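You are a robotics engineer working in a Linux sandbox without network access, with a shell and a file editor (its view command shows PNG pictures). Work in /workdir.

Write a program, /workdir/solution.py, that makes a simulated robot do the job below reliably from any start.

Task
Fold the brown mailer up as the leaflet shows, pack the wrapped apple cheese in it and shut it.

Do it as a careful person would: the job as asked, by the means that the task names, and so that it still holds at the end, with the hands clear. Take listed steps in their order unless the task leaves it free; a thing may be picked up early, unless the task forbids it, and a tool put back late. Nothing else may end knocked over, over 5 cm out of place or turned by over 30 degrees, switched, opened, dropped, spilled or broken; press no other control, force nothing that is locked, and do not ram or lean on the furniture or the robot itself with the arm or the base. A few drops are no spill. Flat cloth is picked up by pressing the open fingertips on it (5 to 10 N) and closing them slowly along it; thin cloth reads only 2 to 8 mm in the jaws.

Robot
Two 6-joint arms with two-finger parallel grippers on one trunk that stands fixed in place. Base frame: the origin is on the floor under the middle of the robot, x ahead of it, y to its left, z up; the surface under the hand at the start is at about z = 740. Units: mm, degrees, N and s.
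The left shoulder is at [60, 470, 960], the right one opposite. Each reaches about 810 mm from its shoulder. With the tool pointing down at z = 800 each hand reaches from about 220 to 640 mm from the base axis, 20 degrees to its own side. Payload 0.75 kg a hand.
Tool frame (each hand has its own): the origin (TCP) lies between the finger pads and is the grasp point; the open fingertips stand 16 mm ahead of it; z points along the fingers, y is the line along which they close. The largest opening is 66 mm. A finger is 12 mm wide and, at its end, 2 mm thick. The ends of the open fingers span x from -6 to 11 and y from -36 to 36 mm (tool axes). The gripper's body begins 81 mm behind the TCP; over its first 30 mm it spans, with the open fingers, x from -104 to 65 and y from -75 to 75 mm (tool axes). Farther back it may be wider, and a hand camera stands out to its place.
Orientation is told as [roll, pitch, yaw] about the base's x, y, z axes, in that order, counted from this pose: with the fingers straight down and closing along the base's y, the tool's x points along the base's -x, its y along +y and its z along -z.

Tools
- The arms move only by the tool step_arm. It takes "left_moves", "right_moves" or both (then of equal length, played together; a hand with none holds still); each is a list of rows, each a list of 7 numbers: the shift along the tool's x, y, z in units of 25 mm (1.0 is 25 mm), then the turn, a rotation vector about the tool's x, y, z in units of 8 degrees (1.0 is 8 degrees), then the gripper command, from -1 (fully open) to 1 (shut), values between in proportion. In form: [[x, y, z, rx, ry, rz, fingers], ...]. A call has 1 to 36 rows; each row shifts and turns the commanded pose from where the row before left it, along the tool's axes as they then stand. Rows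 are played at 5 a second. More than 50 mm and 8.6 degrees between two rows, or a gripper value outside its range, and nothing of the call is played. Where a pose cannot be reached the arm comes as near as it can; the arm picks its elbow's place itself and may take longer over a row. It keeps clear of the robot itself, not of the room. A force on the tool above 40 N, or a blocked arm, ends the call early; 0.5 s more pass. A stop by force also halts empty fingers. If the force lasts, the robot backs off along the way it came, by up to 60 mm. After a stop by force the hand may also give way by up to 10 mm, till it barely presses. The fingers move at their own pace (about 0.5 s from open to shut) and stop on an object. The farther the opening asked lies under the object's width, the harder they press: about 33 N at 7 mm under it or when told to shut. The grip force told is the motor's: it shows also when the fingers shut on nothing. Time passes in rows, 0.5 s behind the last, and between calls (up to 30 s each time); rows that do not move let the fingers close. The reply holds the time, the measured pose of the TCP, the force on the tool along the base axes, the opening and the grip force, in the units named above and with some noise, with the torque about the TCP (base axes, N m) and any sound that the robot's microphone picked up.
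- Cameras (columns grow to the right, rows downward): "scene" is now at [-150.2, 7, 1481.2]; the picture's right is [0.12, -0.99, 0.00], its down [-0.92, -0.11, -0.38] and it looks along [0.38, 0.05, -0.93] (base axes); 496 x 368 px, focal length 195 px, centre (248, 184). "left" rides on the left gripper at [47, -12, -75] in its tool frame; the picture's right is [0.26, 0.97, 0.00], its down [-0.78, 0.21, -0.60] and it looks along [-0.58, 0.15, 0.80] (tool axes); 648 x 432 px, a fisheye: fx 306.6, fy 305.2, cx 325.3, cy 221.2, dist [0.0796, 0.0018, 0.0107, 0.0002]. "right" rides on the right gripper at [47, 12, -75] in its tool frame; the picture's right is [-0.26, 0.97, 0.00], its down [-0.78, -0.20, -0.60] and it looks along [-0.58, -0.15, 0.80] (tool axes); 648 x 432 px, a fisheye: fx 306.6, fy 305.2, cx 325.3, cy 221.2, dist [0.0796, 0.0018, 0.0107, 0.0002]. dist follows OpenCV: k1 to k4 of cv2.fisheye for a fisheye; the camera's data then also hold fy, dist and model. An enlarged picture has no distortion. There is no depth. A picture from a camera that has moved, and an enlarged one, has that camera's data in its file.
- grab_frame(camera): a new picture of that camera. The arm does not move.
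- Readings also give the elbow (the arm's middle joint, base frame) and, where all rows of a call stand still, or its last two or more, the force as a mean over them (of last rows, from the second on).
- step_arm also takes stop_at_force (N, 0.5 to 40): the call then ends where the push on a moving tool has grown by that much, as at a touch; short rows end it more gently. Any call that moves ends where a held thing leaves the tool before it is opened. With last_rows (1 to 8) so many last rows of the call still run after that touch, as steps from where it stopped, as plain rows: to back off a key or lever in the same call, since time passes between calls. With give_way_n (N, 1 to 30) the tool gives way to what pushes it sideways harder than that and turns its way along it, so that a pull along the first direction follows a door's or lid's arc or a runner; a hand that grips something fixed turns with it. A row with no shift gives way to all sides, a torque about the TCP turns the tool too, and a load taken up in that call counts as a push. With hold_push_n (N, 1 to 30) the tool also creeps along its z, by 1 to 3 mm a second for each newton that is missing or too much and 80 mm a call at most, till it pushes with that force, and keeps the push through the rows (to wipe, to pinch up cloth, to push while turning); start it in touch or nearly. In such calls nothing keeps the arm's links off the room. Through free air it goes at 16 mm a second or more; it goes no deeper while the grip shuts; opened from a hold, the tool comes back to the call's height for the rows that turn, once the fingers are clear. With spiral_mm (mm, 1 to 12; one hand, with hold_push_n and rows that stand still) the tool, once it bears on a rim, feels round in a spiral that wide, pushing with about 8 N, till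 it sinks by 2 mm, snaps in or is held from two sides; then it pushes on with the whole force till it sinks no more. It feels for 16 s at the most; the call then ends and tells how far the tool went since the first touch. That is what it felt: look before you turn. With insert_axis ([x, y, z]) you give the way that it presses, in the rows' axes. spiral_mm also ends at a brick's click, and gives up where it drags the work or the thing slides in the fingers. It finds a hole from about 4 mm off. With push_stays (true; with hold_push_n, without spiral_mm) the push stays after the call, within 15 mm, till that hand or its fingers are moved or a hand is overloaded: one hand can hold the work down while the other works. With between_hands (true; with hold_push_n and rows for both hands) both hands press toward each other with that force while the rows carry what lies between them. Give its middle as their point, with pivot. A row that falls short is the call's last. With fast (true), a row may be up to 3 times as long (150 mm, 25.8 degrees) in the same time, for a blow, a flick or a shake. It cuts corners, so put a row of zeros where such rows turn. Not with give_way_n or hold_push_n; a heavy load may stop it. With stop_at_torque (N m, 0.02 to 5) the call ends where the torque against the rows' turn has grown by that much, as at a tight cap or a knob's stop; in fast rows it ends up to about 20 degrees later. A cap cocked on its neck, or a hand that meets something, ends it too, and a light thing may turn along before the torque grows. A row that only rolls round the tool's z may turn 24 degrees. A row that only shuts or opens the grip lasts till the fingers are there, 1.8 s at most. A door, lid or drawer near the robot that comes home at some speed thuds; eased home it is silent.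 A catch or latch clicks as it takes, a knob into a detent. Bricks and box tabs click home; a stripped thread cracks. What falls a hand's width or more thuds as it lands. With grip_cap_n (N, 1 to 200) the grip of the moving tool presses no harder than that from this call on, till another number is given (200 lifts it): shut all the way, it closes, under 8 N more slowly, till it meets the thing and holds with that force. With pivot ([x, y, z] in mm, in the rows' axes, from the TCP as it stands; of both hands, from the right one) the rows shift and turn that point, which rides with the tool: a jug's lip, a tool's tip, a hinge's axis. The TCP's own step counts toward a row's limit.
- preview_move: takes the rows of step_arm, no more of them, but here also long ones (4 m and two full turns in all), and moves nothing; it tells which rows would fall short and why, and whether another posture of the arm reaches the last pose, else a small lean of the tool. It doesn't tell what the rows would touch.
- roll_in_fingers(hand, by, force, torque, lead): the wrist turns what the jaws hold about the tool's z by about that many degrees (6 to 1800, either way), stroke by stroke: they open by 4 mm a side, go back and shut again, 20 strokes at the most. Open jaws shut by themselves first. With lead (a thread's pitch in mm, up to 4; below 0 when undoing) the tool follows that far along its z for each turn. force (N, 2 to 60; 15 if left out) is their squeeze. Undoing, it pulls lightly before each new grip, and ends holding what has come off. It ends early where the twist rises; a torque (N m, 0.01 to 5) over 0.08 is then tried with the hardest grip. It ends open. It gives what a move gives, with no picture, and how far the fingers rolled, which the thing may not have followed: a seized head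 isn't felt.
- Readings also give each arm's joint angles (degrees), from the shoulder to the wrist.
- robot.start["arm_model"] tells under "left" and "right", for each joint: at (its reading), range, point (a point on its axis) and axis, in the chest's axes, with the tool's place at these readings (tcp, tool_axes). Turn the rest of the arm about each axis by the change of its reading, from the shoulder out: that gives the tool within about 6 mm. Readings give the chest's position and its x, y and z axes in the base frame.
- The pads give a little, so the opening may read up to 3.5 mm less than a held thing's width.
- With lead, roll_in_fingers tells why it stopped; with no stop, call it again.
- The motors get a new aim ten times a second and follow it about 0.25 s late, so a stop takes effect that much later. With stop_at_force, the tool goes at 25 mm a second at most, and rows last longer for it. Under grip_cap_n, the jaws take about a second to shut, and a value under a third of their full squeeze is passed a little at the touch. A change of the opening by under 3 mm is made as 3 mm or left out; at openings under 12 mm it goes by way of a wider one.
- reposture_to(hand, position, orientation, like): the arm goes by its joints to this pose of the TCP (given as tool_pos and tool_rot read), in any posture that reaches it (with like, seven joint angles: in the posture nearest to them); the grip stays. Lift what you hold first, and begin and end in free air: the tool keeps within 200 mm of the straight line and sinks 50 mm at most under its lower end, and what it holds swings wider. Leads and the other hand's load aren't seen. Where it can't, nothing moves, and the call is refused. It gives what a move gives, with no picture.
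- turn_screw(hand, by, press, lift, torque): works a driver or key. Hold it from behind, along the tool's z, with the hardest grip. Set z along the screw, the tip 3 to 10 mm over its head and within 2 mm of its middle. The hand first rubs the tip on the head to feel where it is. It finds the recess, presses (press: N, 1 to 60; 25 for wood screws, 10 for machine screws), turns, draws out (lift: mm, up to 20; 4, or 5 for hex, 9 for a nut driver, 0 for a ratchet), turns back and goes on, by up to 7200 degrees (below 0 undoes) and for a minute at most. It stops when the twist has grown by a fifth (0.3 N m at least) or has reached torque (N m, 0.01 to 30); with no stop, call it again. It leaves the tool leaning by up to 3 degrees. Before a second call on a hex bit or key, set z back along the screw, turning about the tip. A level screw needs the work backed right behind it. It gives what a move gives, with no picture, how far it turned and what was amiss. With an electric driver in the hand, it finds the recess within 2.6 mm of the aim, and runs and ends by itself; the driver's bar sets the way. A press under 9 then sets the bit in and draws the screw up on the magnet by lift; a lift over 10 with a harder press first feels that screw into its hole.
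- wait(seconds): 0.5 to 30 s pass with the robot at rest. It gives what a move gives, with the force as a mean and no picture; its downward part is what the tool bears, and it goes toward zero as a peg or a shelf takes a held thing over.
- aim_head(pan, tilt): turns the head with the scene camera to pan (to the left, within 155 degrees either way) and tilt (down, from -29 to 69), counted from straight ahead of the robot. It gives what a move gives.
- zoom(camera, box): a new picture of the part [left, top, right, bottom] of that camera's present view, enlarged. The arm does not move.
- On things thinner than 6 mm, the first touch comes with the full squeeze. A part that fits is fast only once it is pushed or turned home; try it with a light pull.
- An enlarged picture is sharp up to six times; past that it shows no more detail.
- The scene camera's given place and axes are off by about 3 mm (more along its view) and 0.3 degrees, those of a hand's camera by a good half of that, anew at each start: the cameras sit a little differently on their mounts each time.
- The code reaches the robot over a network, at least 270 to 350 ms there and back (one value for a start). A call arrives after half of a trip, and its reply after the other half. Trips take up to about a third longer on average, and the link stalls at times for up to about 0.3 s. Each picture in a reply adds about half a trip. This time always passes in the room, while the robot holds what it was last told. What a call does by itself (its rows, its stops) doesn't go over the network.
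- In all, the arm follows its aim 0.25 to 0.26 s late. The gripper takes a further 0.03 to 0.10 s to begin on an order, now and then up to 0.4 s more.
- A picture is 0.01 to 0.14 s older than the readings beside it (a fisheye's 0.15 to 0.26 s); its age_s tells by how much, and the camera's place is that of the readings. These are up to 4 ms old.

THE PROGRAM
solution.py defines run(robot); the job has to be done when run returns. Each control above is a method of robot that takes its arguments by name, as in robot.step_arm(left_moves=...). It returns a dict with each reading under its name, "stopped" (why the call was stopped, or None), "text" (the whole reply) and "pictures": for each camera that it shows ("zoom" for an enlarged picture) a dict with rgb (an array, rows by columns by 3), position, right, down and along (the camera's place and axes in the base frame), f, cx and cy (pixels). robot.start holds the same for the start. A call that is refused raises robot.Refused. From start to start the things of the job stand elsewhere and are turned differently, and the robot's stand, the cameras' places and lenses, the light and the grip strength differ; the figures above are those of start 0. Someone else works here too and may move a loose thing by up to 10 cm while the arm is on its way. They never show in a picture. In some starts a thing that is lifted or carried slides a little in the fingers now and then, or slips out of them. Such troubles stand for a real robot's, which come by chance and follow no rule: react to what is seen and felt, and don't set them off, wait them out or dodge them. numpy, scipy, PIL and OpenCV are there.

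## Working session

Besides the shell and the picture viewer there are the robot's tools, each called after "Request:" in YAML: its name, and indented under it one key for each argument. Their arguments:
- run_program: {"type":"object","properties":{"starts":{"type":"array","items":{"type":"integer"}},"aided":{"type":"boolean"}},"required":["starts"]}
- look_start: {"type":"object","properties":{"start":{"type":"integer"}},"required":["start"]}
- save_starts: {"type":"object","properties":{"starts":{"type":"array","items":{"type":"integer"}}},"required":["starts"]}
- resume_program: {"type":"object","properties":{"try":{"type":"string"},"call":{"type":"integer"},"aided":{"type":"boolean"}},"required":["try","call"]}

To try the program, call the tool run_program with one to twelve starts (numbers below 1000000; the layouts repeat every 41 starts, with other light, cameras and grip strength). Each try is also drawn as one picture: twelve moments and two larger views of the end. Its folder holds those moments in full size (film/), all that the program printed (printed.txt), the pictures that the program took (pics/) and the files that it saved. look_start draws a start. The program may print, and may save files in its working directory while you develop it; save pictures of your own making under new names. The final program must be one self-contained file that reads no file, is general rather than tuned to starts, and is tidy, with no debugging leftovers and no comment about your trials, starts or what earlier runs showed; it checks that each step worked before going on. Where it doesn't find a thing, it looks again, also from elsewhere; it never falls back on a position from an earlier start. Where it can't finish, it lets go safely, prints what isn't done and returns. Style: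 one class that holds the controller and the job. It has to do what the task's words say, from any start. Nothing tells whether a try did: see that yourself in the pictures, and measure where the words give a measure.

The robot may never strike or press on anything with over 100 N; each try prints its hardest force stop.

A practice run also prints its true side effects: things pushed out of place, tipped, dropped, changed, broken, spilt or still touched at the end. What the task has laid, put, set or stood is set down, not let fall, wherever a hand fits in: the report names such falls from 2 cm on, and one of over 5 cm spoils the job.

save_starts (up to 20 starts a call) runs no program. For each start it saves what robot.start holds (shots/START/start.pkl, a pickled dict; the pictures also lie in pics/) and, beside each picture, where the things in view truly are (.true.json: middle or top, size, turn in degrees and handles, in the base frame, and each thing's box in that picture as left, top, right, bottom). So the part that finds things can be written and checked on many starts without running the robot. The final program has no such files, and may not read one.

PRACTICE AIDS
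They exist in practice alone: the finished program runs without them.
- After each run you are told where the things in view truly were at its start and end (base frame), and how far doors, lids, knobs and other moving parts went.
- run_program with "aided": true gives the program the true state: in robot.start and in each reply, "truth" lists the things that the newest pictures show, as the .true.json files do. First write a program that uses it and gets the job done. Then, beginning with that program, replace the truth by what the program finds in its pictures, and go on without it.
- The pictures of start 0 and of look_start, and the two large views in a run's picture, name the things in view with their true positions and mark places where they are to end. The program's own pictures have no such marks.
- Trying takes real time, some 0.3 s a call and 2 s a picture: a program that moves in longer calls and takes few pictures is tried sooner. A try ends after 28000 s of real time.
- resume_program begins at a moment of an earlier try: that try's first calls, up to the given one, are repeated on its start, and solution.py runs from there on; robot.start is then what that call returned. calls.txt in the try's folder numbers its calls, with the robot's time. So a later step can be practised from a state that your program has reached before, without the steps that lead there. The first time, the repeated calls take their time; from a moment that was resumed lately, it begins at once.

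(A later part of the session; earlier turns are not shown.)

Request:
run_program:
  starts: [13,15,16,18,19,20]
  aided: true

```text
start 13: the program ran to its end; ended at 1154 s after 528 calls; force stops 0; side effects: none; picture: runs/075_start13/film.png
truly, at the start (base frame, mm): brown mailer middle [343.0, 296.0, 741.0], turned -102.0 degrees; wrapped apple cheese middle [370.0, -120.0, 756.0], turned -90.0 degrees; brown mailer inside top [346.0, 295.0, 743.0], turned -102.0 degrees; brown mailer right inner wall middle [300.0, 102.0, 741.0], turned to 0.0 degrees (shut 90.0, open 0.0); brown mailer left wall top middle [378.0, 457.0, 741.0], turned to 0.0 degrees (shut 90.0, open 0.0); brown mailer left outer wall middle [371.0, 423.0, 741.0], turned to 0.0 degrees (shut 90.0, open 0.0); brown mailer right wall top middle [307.0, 135.0, 741.0], turned to 0.0 degrees (shut 90.0, open 0.0); brown mailer left inner wall middle [385.0, 491.0, 741.0], turned to 0.0 degrees (shut 90.0, open 0.0); brown mailer left front ear middle [279.0, 435.0, 741.0], turned to -0.0 degrees (shut 90.0, open 0.0); brown mailer right outer wall middle [315.0, 169.0, 741.0], turned to 0.0 degrees (shut 90.0, open 0.0); brown mailer left back ear middle [458.0, 396.0, 741.0], turned to 0.0 degrees (shut 90.0, open 0.0); brown mailer right back ear middle [406.0, 157.0, 741.0], turned to 0.0 degrees (shut 90.0, open 0.0); brown mailer right front ear middle [227.0, 196.0, 741.0], turned to -0.0 degrees (shut 90.0, open 0.0); brown mailer front wall middle [252.0, 316.0, 741.0], turned to 0.0 degrees (shut 90.0, open 0.0); brown mailer back wall middle [434.0, 276.0, 741.0], turned to -0.0 degrees (shut 90.0, open 0.0); brown mailer left lid wing middle [547.0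, 364.0, 741.0], turned to 0.0 degrees (shut 90.0, open 0.0)
truly, at the end (base frame, mm): brown mailer middle [400.0, 12.0, 741.0], turned -90.0 degrees; brown mailer right wall top middle [399.0, -84.0, 804.0], turned to 94.7 degrees (shut 90.0, open 0.0); brown mailer left wall top middle [401.0, 107.0, 805.0], turned to 80.4 degrees (shut 90.0, open 0.0); brown mailer right outer wall middle [399.0, -87.0, 773.0], turned to 89.6 degrees (shut 90.0, open 0.0); brown mailer left outer wall middle [401.0, 110.0, 773.0], turned to 89.6 degrees (shut 90.0, open 0.0); brown mailer right inner wall middle [400.0, -80.0, 773.0], turned to 85.7 degrees (shut 90.0, open 0.0); brown mailer left inner wall middle [401.0, 103.0, 775.0], turned to 98.9 degrees (shut 90.0, open 0.0); brown mailer right front ear middle [365.0, -83.0, 772.0], turned to 89.5 degrees (shut 90.0, open 0.0); brown mailer left front ear middle [367.0, 107.0, 772.0], turned to 89.5 degrees (shut 90.0, open 0.0); brown mailer right lid wing middle [400.0, -76.0, 779.0], turned to 87.9 degrees (shut 90.0, open 0.0); brown mailer left back ear middle [434.0, 106.0, 771.0], turned to 89.6 degrees (shut 90.0, open 0.0); brown mailer left lid wing middle [401.0, 99.0, 779.0], turned to 89.0 degrees (shut 90.0, open 0.0); brown mailer lid middle [401.0, 12.0, 802.0], turned to 91.0 degrees (shut 90.0, open 0.0); brown mailer back wall middle [461.0, 11.0, 773.0], turned to 91.2 degrees (shut 90.0, open 0.0); brown mailer tuck flap middle [341.0, 12.0, 772.0], turned to 88.6 degrees (shut 90.0, open 0.0); brown mailer front wall middle [338.0, 12.0, 773.0], turned to 89.2 degrees (shut 90.0, open 0.0)
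truly, parts that move: brown mailer right inner wall turns from 90 (shut) to 0 (open) degrees: 0 at the start, 0 to 109.5 on the way, 85.7 at the end; brown mailer left wall top turns from 90 (shut) to 0 (open) degrees: 0 at the start, -0.5 to 97.8 on the way, 80.4 at the end; brown mailer left outer wall turns from 90 (shut) to 0 (open) degrees: 0 at the start, -0.6 to 90.1 on the way, 89.6 at the end; brown mailer right wall top turns from 90 (shut) to 0 (open) degrees: 0 at the start, -0.3 to 103.4 on the way, 94.7 at the end; brown mailer left inner wall turns from 90 (shut) to 0 (open) degrees: 0 at the start, 0 to 108.5 on the way, 98.9 at the end; brown mailer left front ear turns from 90 (shut) to 0 (open) degrees: -0 at the start, -62.9 to 145.3 on the way, 89.5 at the end; brown mailer right outer wall turns from 90 (shut) to 0 (open) degrees: 0 at the start, -0.1 to 90.4 on the way, 89.6 at the end; brown mailer left back ear turns from 90 (shut) to 0 (open) degrees: 0 at the start, -46.6 to 152.5 on the way, 89.6 at the end

start 15: the program ran to its end; ended at 1313 s after 584 calls; force stops 0; side effects: none; picture: runs/075_start15/film.png
truly, at the start (base frame, mm): brown mailer middle [316.0, 212.0, 741.0], turned -72.0 degrees; wrapped apple cheese middle [365.0, -129.0, 756.0], turned -99.0 degrees; brown mailer inside top [319.0, 213.0, 743.0], turned -72.0 degrees; brown mailer right inner wall middle [378.0, 23.0, 741.0], turned to 0.0 degrees (shut 90.0, open 0.0); brown mailer left back ear middle [364.0, 357.0, 741.0], turned to 0.0 degrees (shut 90.0, open 0.0); brown mailer right wall top middle [367.0, 56.0, 741.0], turned to 0.0 degrees (shut 90.0, open 0.0); brown mailer left wall top middle [264.0, 369.0, 741.0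], turned to 0.0 degrees (shut 90.0, open 0.0); brown mailer left outer wall middle [275.0, 336.0, 741.0], turned to 0.0 degrees (shut 90.0, open 0.0); brown mailer left inner wall middle [253.0, 401.0, 741.0], turned to 0.0 degrees (shut 90.0, open 0.0); brown mailer right outer wall middle [356.0, 89.0, 741.0], turned to 0.0 degrees (shut 90.0, open 0.0); brown mailer right front ear middle [267.0, 67.0, 741.0], turned to -0.0 degrees (shut 90.0, open 0.0); brown mailer left lid wing middle [457.0, 375.0, 741.0], turned to 0.0 degrees (shut 90.0, open 0.0); brown mailer back wall middle [404.0, 241.0, 741.0], turned to -0.0 degrees (shut 90.0, open 0.0); brown mailer right back ear middle [441.0, 125.0, 741.0], turned to 0.0 degrees (shut 90.0, open 0.0); brown mailer left front ear middle [190.0, 300.0, 741.0], turned to -0.0 degrees (shut 90.0, open 0.0); brown mailer lid middle [491.0, 270.0, 741.0], turned to 0.0 degrees (shut 90.0, open 0.0)
truly, at the end (base frame, mm): brown mailer middle [413.0, 9.0, 741.0], turned -92.0 degrees; wrapped apple cheese middle [415.0, 11.0, 759.0], turned -2.0 degrees; brown mailer inside top [417.0, 9.0, 743.0], turned -92.0 degrees; brown mailer left wall top middle [416.0, 105.0, 805.0], turned to 80.9 degrees (shut 90.0, open 0.0); brown mailer right wall top middle [410.0, -86.0, 805.0], turned to 80.9 degrees (shut 90.0, open 0.0); brown mailer left outer wall middle [416.0, 108.0, 773.0], turned to 89.6 degrees (shut 90.0, open 0.0); brown mailer right outer wall middle [410.0, -89.0, 773.0], turned to 89.6 degrees (shut 90.0, open 0.0); brown mailer left front ear middle [382.0, 106.0, 772.0], turned to 89.5 degrees (shut 90.0, open 0.0); brown mailer left inner wall middle [416.0, 101.0, 775.0], turned to 98.3 degrees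 (shut 90.0, open 0.0); brown mailer left lid wing middle [416.0, 97.0, 779.0], turned to 89.0 degrees (shut 90.0, open 0.0); brown mailer right inner wall middle [410.0, -82.0, 775.0], turned to 98.4 degrees (shut 90.0, open 0.0); brown mailer left back ear middle [450.0, 103.0, 771.0], turned to 89.6 degrees (shut 90.0, open 0.0); brown mailer right front ear middle [375.0, -84.0, 772.0], turned to 89.5 degrees (shut 90.0, open 0.0); brown mailer right back ear middle [443.0, -87.0, 771.0], turned to 89.6 degrees (shut 90.0, open 0.0); brown mailer right lid wing middle [410.0, -78.0, 779.0], turned to 89.0 degrees (shut 90.0, open 0.0); brown mailer lid middle [413.0, 9.0, 802.0], turned to 91.0 degrees (shut 90.0, open 0.0)
truly, parts that move: brown mailer right inner wall turns from 90 (shut) to 0 (open) degrees: 0 at the start, 0 to 110.7 on the way, 98.4 at the end; brown mailer left back ear turns from 90 (shut) to 0 (open) degrees: 0 at the start, -46.7 to 149.5 on the way, 89.6 at the end; brown mailer right wall top turns from 90 (shut) to 0 (open) degrees: 0 at the start, -0.3 to 95 on the way, 80.9 at the end; brown mailer left wall top turns from 90 (shut) to 0 (open) degrees: 0 at the start, -0.5 to 94.9 on the way, 80.9 at the end; brown mailer left outer wall turns from 90 (shut) to 0 (open) degrees: 0 at the start, -0.4 to 90 on the way, 89.6 at the end; brown mailer left inner wall turns from 90 (shut) to 0 (open) degrees: 0 at the start, 0 to 108.3 on the way, 98.3 at the end; brown mailer right outer wall turns from 90 (shut) to 0 (open) degrees: 0 at the start, -0.1 to 90.3 on the way, 89.6 at the end; brown mailer right front ear turns from 90 (shut) to 0 (open) degrees: -0 at the start, -55.7 to 147.1 on the way, 89.5 at the end

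start 16: the program ran to its end; ended at 1382 s after 641 calls; force stops 0; side effects: none; picture: runs/075_start16/film.png
truly, at the start (base frame, mm): brown mailer middle [335.0, 203.0, 741.0], turned -109.0 degrees; wrapped apple cheese middle [370.0, -170.0, 756.0], turned -90.0 degrees; brown mailer inside top [339.0, 202.0, 743.0], turned -109.0 degrees; brown mailer right back ear middle [383.0, 58.0, 741.0], turned to 0.0 degrees (shut 90.0, open 0.0); brown mailer right inner wall middle [271.0, 15.0, 741.0], turned to 0.0 degrees (shut 90.0, open 0.0); brown mailer right wall top middle [282.0, 47.0, 741.0], turned to 0.0 degrees (shut 90.0, open 0.0); brown mailer right outer wall middle [293.0, 80.0, 741.0], turned to 0.0 degrees (shut 90.0, open 0.0); brown mailer right lid wing middle [475.0, 39.0, 741.0], turned to 0.0 degrees (shut 90.0, open 0.0); brown mailer left wall top middle [388.0, 360.0, 741.0], turned to 0.0 degrees (shut 90.0, open 0.0); brown mailer left inner wall middle [399.0, 392.0, 741.0], turned to 0.0 degrees (shut 90.0, open 0.0); brown mailer left outer wall middle [377.0, 326.0, 741.0], turned to 0.0 degrees (shut 90.0, open 0.0); brown mailer left back ear middle [461.0, 290.0, 741.0], turned to 0.0 degrees (shut 90.0, open 0.0); brown mailer right front ear middle [209.0, 117.0, 741.0], turned to -0.0 degrees (shut 90.0, open 0.0); brown mailer back wall middle [423.0, 173.0, 741.0], turned to -0.0 degrees (shut 90.0, open 0.0); brown mailer left front ear middle [288.0, 349.0, 741.0], turned to -0.0 degrees (shut 90.0, open 0.0); brown mailer left lid wing middle [546.0, 248.0, 741.0], turned to 0.0 degrees (shut 90.0, open 0.0)
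truly, at the end (base frame, mm): brown mailer middle [401.0, 18.0, 741.0], turned -91.0 degrees; wrapped apple cheese middle [402.0, 21.0, 759.0], turned 0.0 degrees; brown mailer inside top [405.0, 18.0, 743.0], turned -91.0 degrees; brown mailer left wall top middle [403.0, 113.0, 805.0], turned to 80.6 degrees (shut 90.0, open 0.0); brown mailer left outer wall middle [403.0, 116.0, 773.0], turned to 89.6 degrees (shut 90.0, open 0.0); brown mailer left inner wall middle [403.0, 109.0, 775.0], turned to 98.6 degrees (shut 90.0, open 0.0); brown mailer left front ear middle [368.0, 114.0, 772.0], turned to 89.5 degrees (shut 90.0, open 0.0); brown mailer left lid wing middle [403.0, 105.0, 779.0], turned to 89.0 degrees (shut 90.0, open 0.0); brown mailer left back ear middle [436.0, 112.0, 771.0], turned to 89.6 degrees (shut 90.0, open 0.0); brown mailer right wall top middle [399.0, -77.0, 805.0], turned to 81.8 degrees (shut 90.0, open 0.0); brown mailer right outer wall middle [399.0, -80.0, 773.0], turned to 89.7 degrees (shut 90.0, open 0.0); brown mailer right inner wall middle [399.0, -74.0, 774.0], turned to 98.5 degrees (shut 90.0, open 0.0); brown mailer right lid wing middle [399.0, -70.0, 779.0], turned to 87.9 degrees (shut 90.0, open 0.0); brown mailer right front ear middle [364.0, -76.0, 772.0], turned to 89.6 degrees (shut 90.0, open 0.0); brown mailer lid middle [401.0, 18.0, 802.0], turned to 91.0 degrees (shut 90.0, open 0.0); brown mailer tuck flap middle [342.0, 19.0, 772.0], turned to 88.6 degrees (shut 90.0, open 0.0)
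truly, parts that move: brown mailer right back ear turns from 90 (shut) to 0 (open) degrees: 0 at the start, -54.8 to 158 on the way, 89.5 at the end; brown mailer right inner wall turns from 90 (shut) to 0 (open) degrees: 0 at the start, 0 to 110.3 on the way, 98.5 at the end; brown mailer right wall top turns from 90 (shut) to 0 (open) degrees: 0 at the start, -0.4 to 96.7 on the way, 81.8 at the end; brown mailer right outer wall turns from 90 (shut) to 0 (open) degrees: 0 at the start, -0.1 to 90 on the way, 89.7 at the end; brown mailer right lid wing turns from 90 (shut) to 0 (open) degrees: 0 at the start, 0 to 88.7 on the way, 87.9 at the end; brown mailer left wall top turns from 90 (shut) to 0 (open) degrees: 0 at the start, -3.1 to 97.5 on the way, 80.6 at the end; brown mailer left inner wall turns from 90 (shut) to 0 (open) degrees: 0 at the start, 0 to 110.1 on the way, 98.6 at the end; brown mailer left outer wall turns from 90 (shut) to 0 (open) degrees: 0 at the start, -0.4 to 90 on the way, 89.6 at the end

start 18: the program ran to its end; ended at 1210 s after 556 calls; force stops 0; side effects: none; picture: runs/075_start18/film.png
truly, at the start (base frame, mm): brown mailer middle [324.0, 276.0, 741.0], turned -110.0 degrees; wrapped apple cheese middle [281.0, -85.0, 756.0], turned -96.0 degrees; brown mailer inside top [327.0, 274.0, 743.0], turned -110.0 degrees; brown mailer left wall top middle [380.0, 431.0, 741.0], turned to 0.0 degrees (shut 90.0, open 0.0); brown mailer left outer wall middle [368.0, 398.0, 741.0], turned to 0.0 degrees (shut 90.0, open 0.0); brown mailer right inner wall middle [255.0, 89.0, 741.0], turned to 0.0 degrees (shut 90.0, open 0.0); brown mailer left inner wall middle [392.0, 463.0, 741.0], turned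 to 0.0 degrees (shut 90.0, open 0.0); brown mailer right wall top middle [267.0, 121.0, 741.0], turned to 0.0 degrees (shut 90.0, open 0.0); brown mailer left back ear middle [452.0, 359.0, 741.0], turned to 0.0 degrees (shut 90.0, open 0.0); brown mailer left front ear middle [279.0, 422.0, 741.0], turned to -0.0 degrees (shut 90.0, open 0.0); brown mailer right outer wall middle [279.0, 154.0, 741.0], turned to 0.0 degrees (shut 90.0, open 0.0); brown mailer right back ear middle [368.0, 129.0, 741.0], turned to 0.0 degrees (shut 90.0, open 0.0); brown mailer back wall middle [411.0, 244.0, 741.0], turned to -0.0 degrees (shut 90.0, open 0.0); brown mailer front wall middle [236.0, 308.0, 741.0], turned to 0.0 degrees (shut 90.0, open 0.0); brown mailer right front ear middle [195.0, 192.0, 741.0], turned to -0.0 degrees (shut 90.0, open 0.0); brown mailer right lid wing middle [460.0, 108.0, 741.0], turned to 0.0 degrees (shut 90.0, open 0.0)
truly, at the end (base frame, mm): brown mailer middle [394.0, 8.0, 741.0], turned -92.0 degrees; wrapped apple cheese middle [395.0, 13.0, 759.0], turned -3.0 degrees; brown mailer left wall top middle [398.0, 104.0, 805.0], turned to 81.1 degrees (shut 90.0, open 0.0); brown mailer right wall top middle [390.0, -87.0, 804.0], turned to 90.7 degrees (shut 90.0, open 0.0); brown mailer left outer wall middle [398.0, 107.0, 773.0], turned to 89.6 degrees (shut 90.0, open 0.0); brown mailer right outer wall middle [390.0, -90.0, 773.0], turned to 89.6 degrees (shut 90.0, open 0.0); brown mailer left inner wall middle [398.0, 100.0, 775.0], turned to 98.2 degrees (shut 90.0, open 0.0); brown mailer right inner wall middle [390.0, -83.0, 773.0], turned to 89.7 degrees (shut 90.0, open 0.0); brown mailer left front ear middle [364.0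, 105.0, 772.0], turned to 89.5 degrees (shut 90.0, open 0.0); brown mailer right front ear middle [356.0, -85.0, 772.0], turned to 89.5 degrees (shut 90.0, open 0.0); brown mailer right lid wing middle [391.0, -79.0, 779.0], turned to 87.9 degrees (shut 90.0, open 0.0); brown mailer left back ear middle [431.0, 102.0, 771.0], turned to 89.6 degrees (shut 90.0, open 0.0); brown mailer left lid wing middle [398.0, 96.0, 779.0], turned to 89.0 degrees (shut 90.0, open 0.0); brown mailer lid middle [394.0, 8.0, 802.0], turned to 91.0 degrees (shut 90.0, open 0.0); brown mailer tuck flap middle [335.0, 11.0, 772.0], turned to 88.6 degrees (shut 90.0, open 0.0); brown mailer front wall middle [332.0, 11.0, 773.0], turned to 89.2 degrees (shut 90.0, open 0.0)
truly, parts that move: brown mailer left wall top turns from 90 (shut) to 0 (open) degrees: 0 at the start, -2.6 to 101.2 on the way, 81.1 at the end; brown mailer left outer wall turns from 90 (shut) to 0 (open) degrees: 0 at the start, -0.3 to 90.1 on the way, 89.6 at the end; brown mailer right inner wall turns from 90 (shut) to 0 (open) degrees: 0 at the start, 0 to 110.1 on the way, 89.7 at the end; brown mailer left inner wall turns from 90 (shut) to 0 (open) degrees: 0 at the start, 0 to 109.9 on the way, 98.2 at the end; brown mailer right wall top turns from 90 (shut) to 0 (open) degrees: 0 at the start, -1 to 94.5 on the way, 90.7 at the end; brown mailer left back ear turns from 90 (shut) to 0 (open) degrees: 0 at the start, -49.2 to 157.7 on the way, 89.6 at the end; brown mailer left front ear turns from 90 (shut) to 0 (open) degrees: -0 at the start, -63.5 to 143.4 on the way, 89.5 at the end; brown mailer right outer wall turns from 90 (shut) to 0 (open) degrees: 0 at the start, -2.9 to 90.4 on the way, 89.6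 at the end

start 19: the program ran to its end; ended at 1692 s after 750 calls; force stops 3, the hardest at 44 N; side effects: none; picture: runs/075_start19/film.png
truly, at the start (base frame, mm): brown mailer middle [282.0, 215.0, 741.0], turned -104.0 degrees; wrapped apple cheese middle [303.0, -128.0, 756.0], turned -99.0 degrees; brown mailer inside top [286.0, 214.0, 743.0], turned -104.0 degrees; brown mailer left inner wall middle [329.0, 408.0, 741.0], turned to 0.0 degrees (shut 90.0, open 0.0); brown mailer left wall top middle [321.0, 375.0, 741.0], turned to 0.0 degrees (shut 90.0, open 0.0); brown mailer left outer wall middle [313.0, 341.0, 741.0], turned to 0.0 degrees (shut 90.0, open 0.0); brown mailer left front ear middle [222.0, 355.0, 741.0], turned to -0.0 degrees (shut 90.0, open 0.0); brown mailer left back ear middle [400.0, 312.0, 741.0], turned to 0.0 degrees (shut 90.0, open 0.0); brown mailer right inner wall middle [235.0, 21.0, 741.0], turned to 0.0 degrees (shut 90.0, open 0.0); brown mailer right wall top middle [243.0, 55.0, 741.0], turned to 0.0 degrees (shut 90.0, open 0.0); brown mailer right back ear middle [342.0, 74.0, 741.0], turned to 0.0 degrees (shut 90.0, open 0.0); brown mailer right outer wall middle [251.0, 88.0, 741.0], turned to 0.0 degrees (shut 90.0, open 0.0); brown mailer front wall middle [192.0, 237.0, 741.0], turned to 0.0 degrees (shut 90.0, open 0.0); brown mailer left lid wing middle [488.0, 278.0, 741.0], turned to 0.0 degrees (shut 90.0, open 0.0); brown mailer back wall middle [373.0, 193.0, 741.0], turned to -0.0 degrees (shut 90.0, open 0.0); brown mailer right lid wing middle [436.0, 64.0, 741.0], turned to 0.0 degrees (shut 90.0, open 0.0)
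truly, at the end (base frame, mm): brown mailer middle [452.0, -140.0, 741.0], turned -87.0 degrees; wrapped apple cheese middle [454.0, -137.0, 759.0], turned 3.0 degrees; brown mailer inside top [456.0, -140.0, 743.0], turned -87.0 degrees; brown mailer right lid wing middle [459.0, -228.0, 833.0], turned to 87.7 degrees (shut 90.0, open 0.0); brown mailer right wall top middle [458.0, -235.0, 805.0], turned to 78.9 degrees (shut 90.0, open 0.0); brown mailer right front ear middle [423.0, -237.0, 772.0], turned to 89.6 degrees (shut 90.0, open 0.0); brown mailer right outer wall middle [458.0, -238.0, 773.0], turned to 89.6 degrees (shut 90.0, open 0.0); brown mailer right inner wall middle [457.0, -231.0, 775.0], turned to 100.3 degrees (shut 90.0, open 0.0); brown mailer tuck flap middle [403.0, -143.0, 890.0], turned to 49.5 degrees (shut 90.0, open 0.0); brown mailer lid middle [472.0, -139.0, 848.0], turned to 42.8 degrees (shut 90.0, open 0.0); brown mailer front wall middle [391.0, -143.0, 773.0], turned to 89.5 degrees (shut 90.0, open 0.0); brown mailer back wall middle [513.0, -136.0, 773.0], turned to 90.8 degrees (shut 90.0, open 0.0); brown mailer left lid wing middle [449.0, -52.0, 833.0], turned to 87.7 degrees (shut 90.0, open 0.0); brown mailer left wall top middle [447.0, -45.0, 805.0], turned to 81.1 degrees (shut 90.0, open 0.0); brown mailer left front ear middle [413.0, -47.0, 772.0], turned to 89.5 degrees (shut 90.0, open 0.0); brown mailer left inner wall middle [447.0, -49.0, 775.0], turned to 98.1 degrees (shut 90.0, open 0.0)
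truly, parts that move: brown mailer left inner wall turns from 90 (shut) to 0 (open) degrees: 0 at the start, 0 to 109.5 on the way, 98.1 at the end; brown mailer left wall top turns from 90 (shut) to 0 (open) degrees: 0 at the start, -2.9 to 94.3 on the way, 81.1 at the end; brown mailer left outer wall turns from 90 (shut) to 0 (open) degrees: 0 at the start, -0.5 to 90 on the way, 89.6 at the end; brown mailer left front ear turns from 90 (shut) to 0 (open) degrees: -0 at the start, -63.2 to 145.4 on the way, 89.5 at the end; brown mailer left back ear turns from 90 (shut) to 0 (open) degrees: 0 at the start, -50.6 to 155.9 on the way, 89.6 at the end; brown mailer right inner wall turns from 90 (shut) to 0 (open) degrees: 0 at the start, 0 to 110.3 on the way, 100.3 at the end; brown mailer right wall top turns from 90 (shut) to 0 (open) degrees: 0 at the start, -2 to 81.9 on the way, 78.9 at the end; brown mailer right back ear turns from 90 (shut) to 0 (open) degrees: 0 at the start, -50.6 to 154.9 on the way, 89.5 at the end

start 20: the program ran to its end; ended at 1280 s after 600 calls; force stops 0; side effects: none; picture: runs/075_start20/film.png
truly, at the start (base frame, mm): brown mailer middle [269.0, 210.0, 741.0], turned -121.0 degrees; wrapped apple cheese middle [272.0, -133.0, 756.0], turned -103.0 degrees; brown mailer inside top [272.0, 208.0, 743.0], turned -121.0 degrees; brown mailer right back ear middle [284.0, 58.0, 741.0], turned to 0.0 degrees (shut 90.0, open 0.0); brown mailer right lid wing middle [370.0, 19.0, 741.0], turned to 0.0 degrees (shut 90.0, open 0.0); brown mailer right wall top middle [183.0, 69.0, 741.0], turned to 0.0 degrees (shut 90.0, open 0.0); brown mailer right outer wall middle [201.0, 99.0, 741.0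], turned to 0.0 degrees (shut 90.0, open 0.0); brown mailer right inner wall middle [165.0, 40.0, 741.0], turned to 0.0 degrees (shut 90.0, open 0.0); brown mailer back wall middle [349.0, 162.0, 741.0], turned to -0.0 degrees (shut 90.0, open 0.0); brown mailer lid middle [427.0, 114.0, 741.0], turned to 0.0 degrees (shut 90.0, open 0.0); brown mailer left inner wall middle [373.0, 380.0, 741.0], turned to 0.0 degrees (shut 90.0, open 0.0); brown mailer left wall top middle [355.0, 351.0, 741.0], turned to 0.0 degrees (shut 90.0, open 0.0); brown mailer left front ear middle [254.0, 362.0, 741.0], turned to -0.0 degrees (shut 90.0, open 0.0); brown mailer left outer wall middle [337.0, 321.0, 741.0], turned to 0.0 degrees (shut 90.0, open 0.0); brown mailer tuck flap middle [502.0, 69.0, 741.0], turned to 0.0 degrees (shut 90.0, open 0.0); brown mailer front wall middle [190.0, 258.0, 741.0], turned to 0.0 degrees (shut 90.0, open 0.0)
truly, at the end (base frame, mm): brown mailer middle [397.0, 11.0, 741.0], turned -88.0 degrees; brown mailer left wall top middle [393.0, 106.0, 804.0], turned to 94.8 degrees (shut 90.0, open 0.0); brown mailer right wall top middle [401.0, -84.0, 804.0], turned to 94.1 degrees (shut 90.0, open 0.0); brown mailer left outer wall middle [393.0, 109.0, 773.0], turned to 89.6 degrees (shut 90.0, open 0.0); brown mailer right outer wall middle [401.0, -87.0, 773.0], turned to 89.6 degrees (shut 90.0, open 0.0); brown mailer left front ear middle [359.0, 105.0, 772.0], turned to 89.5 degrees (shut 90.0, open 0.0); brown mailer left inner wall middle [393.0, 103.0, 773.0], turned to 85.1 degrees (shut 90.0, open 0.0); brown mailer left lid wing middle [394.0, 98.0, 779.0], turned to 88.5 degrees (shut 90.0, open 0.0); brown mailer left back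 ear middle [426.0, 107.0, 771.0], turned to 89.6 degrees (shut 90.0, open 0.0); brown mailer right inner wall middle [401.0, -81.0, 773.0], turned to 86.3 degrees (shut 90.0, open 0.0); brown mailer right front ear middle [366.0, -86.0, 772.0], turned to 89.5 degrees (shut 90.0, open 0.0); brown mailer right lid wing middle [401.0, -77.0, 779.0], turned to 87.9 degrees (shut 90.0, open 0.0); brown mailer lid middle [397.0, 11.0, 802.0], turned to 91.0 degrees (shut 90.0, open 0.0); brown mailer tuck flap middle [338.0, 9.0, 772.0], turned to 88.6 degrees (shut 90.0, open 0.0); brown mailer front wall middle [335.0, 8.0, 773.0], turned to 89.2 degrees (shut 90.0, open 0.0); brown mailer back wall middle [458.0, 13.0, 773.0], turned to 91.2 degrees (shut 90.0, open 0.0)
truly, parts that move: brown mailer right back ear turns from 90 (shut) to 0 (open) degrees: 0 at the start, -47 to 154.5 on the way, 89.5 at the end; brown mailer right lid wing turns from 90 (shut) to 0 (open) degrees: 0 at the start, 0 to 89.8 on the way, 87.9 at the end; brown mailer right wall top turns from 90 (shut) to 0 (open) degrees: 0 at the start, -0.5 to 103.7 on the way, 94.1 at the end; brown mailer right outer wall turns from 90 (shut) to 0 (open) degrees: 0 at the start, -0.1 to 90.4 on the way, 89.6 at the end; brown mailer right inner wall turns from 90 (shut) to 0 (open) degrees: 0 at the start, 0 to 109.1 on the way, 86.3 at the end; brown mailer back wall turns from 90 (shut) to 0 (open) degrees: -0 at the start, -0 to 152.6 on the way, 91.2 at the end; brown mailer lid turns from 90 (shut) to 0 (open) degrees: 0 at the start, -4.3 to 91 on the way, 91 at the end; brown mailer left inner wall turns from 90 (shut) to 0 (open) degrees: 0 at the start, 0 to 106 on the way, 85.1 at the end
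```

```bash
cd /workdir; python3 an.py $(ls runs | tail -1 | cut -c1-3)
```

```text
075_start13 shut_lid#528 {right top: 95>80, right inner: 86>99} | The mailer is folded and shut, with the cheese in it.
075_start15 crease_front#209 w52/59/59/59/59; oback#264 [-8,4,3]; shift_mailer#511 again {front: 89>83}; shift_mailer#530 again {front: 89>82}; wings#549 again {front: 90>82}; crease_tuck#563 {front: 90>81}; shut_lid#584 {front: 89>81} | The mailer is folded and shut, with the cheese in it.
075_start16 crease_tuck#522 {right wing: 87>99, y: 18>15}; shut_lid#545 {left wing: 89>62}; wings#562 again the left hand cannot reach [300. 128. 745.] {left wing: 89>64}; wings#579 again the left hand cannot reach [297. 131. 751.] {left wing: 89>66, y: 18>22}; wings#596 again the left hand cannot reach [298. 130. 749.] {left wing: 89>68, y: 18>22}; wings#613 again the left hand cannot reach [297. 129. 751.] {left wing: 89>68, y: 18>22}; wings#630 again the left hand cannot reach [297. 129. 749.] {left outer: 90>96, left wing: 89>69, y: 18>22} | Not done: fold wings and all that follows it (it failed agai
075_start18  | The mailer is folded and shut, with the cheese in it.
075_start19 wings#502 [-2,10,0]; crease_tuck#517 {left top: 81>40}; side 1#537 again [17,90,-1] stopped in row 6 (right hand): the force on the tool passed its limit  {left top: 81>8, right top: 79>60} 0 clicks; shift_mailer#557 again stopped in row 6 (left hand): the force on the tool passed its limit a {left top: 81>8, right top: 79>60}; shift_mailer#577 again stopped in row 6 (left hand): the force on the tool passed its limit a {left top: 81>7, right top: 79>60, y: -67>-64} seen mailer 32.6 seen mailer 43.4; shift_mailer#603 again the left hand cannot reach [426. -42. 763.] {left top: 81>7, right top: 79>60, x: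 451>444, y: -141>-64, heading: 3>0} {left top: 81>7, right top: 79>60, y: -141>-138} seen mailer 36.0 seen mailer 50.3 seen mailer 37.6; shift_mailer#620 again the left hand cannot reach [ 434. -117.  841.] {left top: 81>7, right top: 79>14}; shift_mailer#637 again the left hand cannot reach [ 432. -118.  841.] {front: 90>82, left top: 81>7, right top: 79>14}; shift_mailer#654 again the left hand cannot reach [ 432. -119.  841.] {front: 90>81, left outer: 90>96, left top: 81>7, right top: 79>13}; shift_mailer#671 again the left hand cannot reach [ 432. -118.  841.] {front: 90>80, left top: 81>7, right top: 79>14}; shift_mailer#688 again the left hand cannot reach [ 432. -118.  841.] {front: 90>79, left outer: 90>96, left top: 81>7, right top: 79>14}; shift_mailer#705 again the left hand cannot reach [ 432. -119.  841.] {front: 90>78, left top: 81>7, right top: 79>13}; shift_mailer#722 again the left hand cannot reach [ 432. -118.  841.] {front: 90>78, left top: 81>7, right top: 79>13}; shift_mailer#739 again the left hand cannot reach [ 432. -118.  841.] {front: 90>77, left top: 81>7, right top: 79>14} | Not done: shift mailer and all that follows it (it failed ag
075_start20 crease_inner 1#174 w64/57/57/57/57; oback#308 [-10,7,4]; shift_mailer#544 again {left top: 94>80, left inner: 85>99}; wings#563 {left top: 94>80, left inner: 85>99}; crease_tuck#577 {left top: 95>80, left inner: 85>99}; shut_lid#600 {left top: 95>80, left inner: 85>99, right top: 94>79, right inner: 86>99} | The mailer is folded and shut, with the cheese in it.
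```

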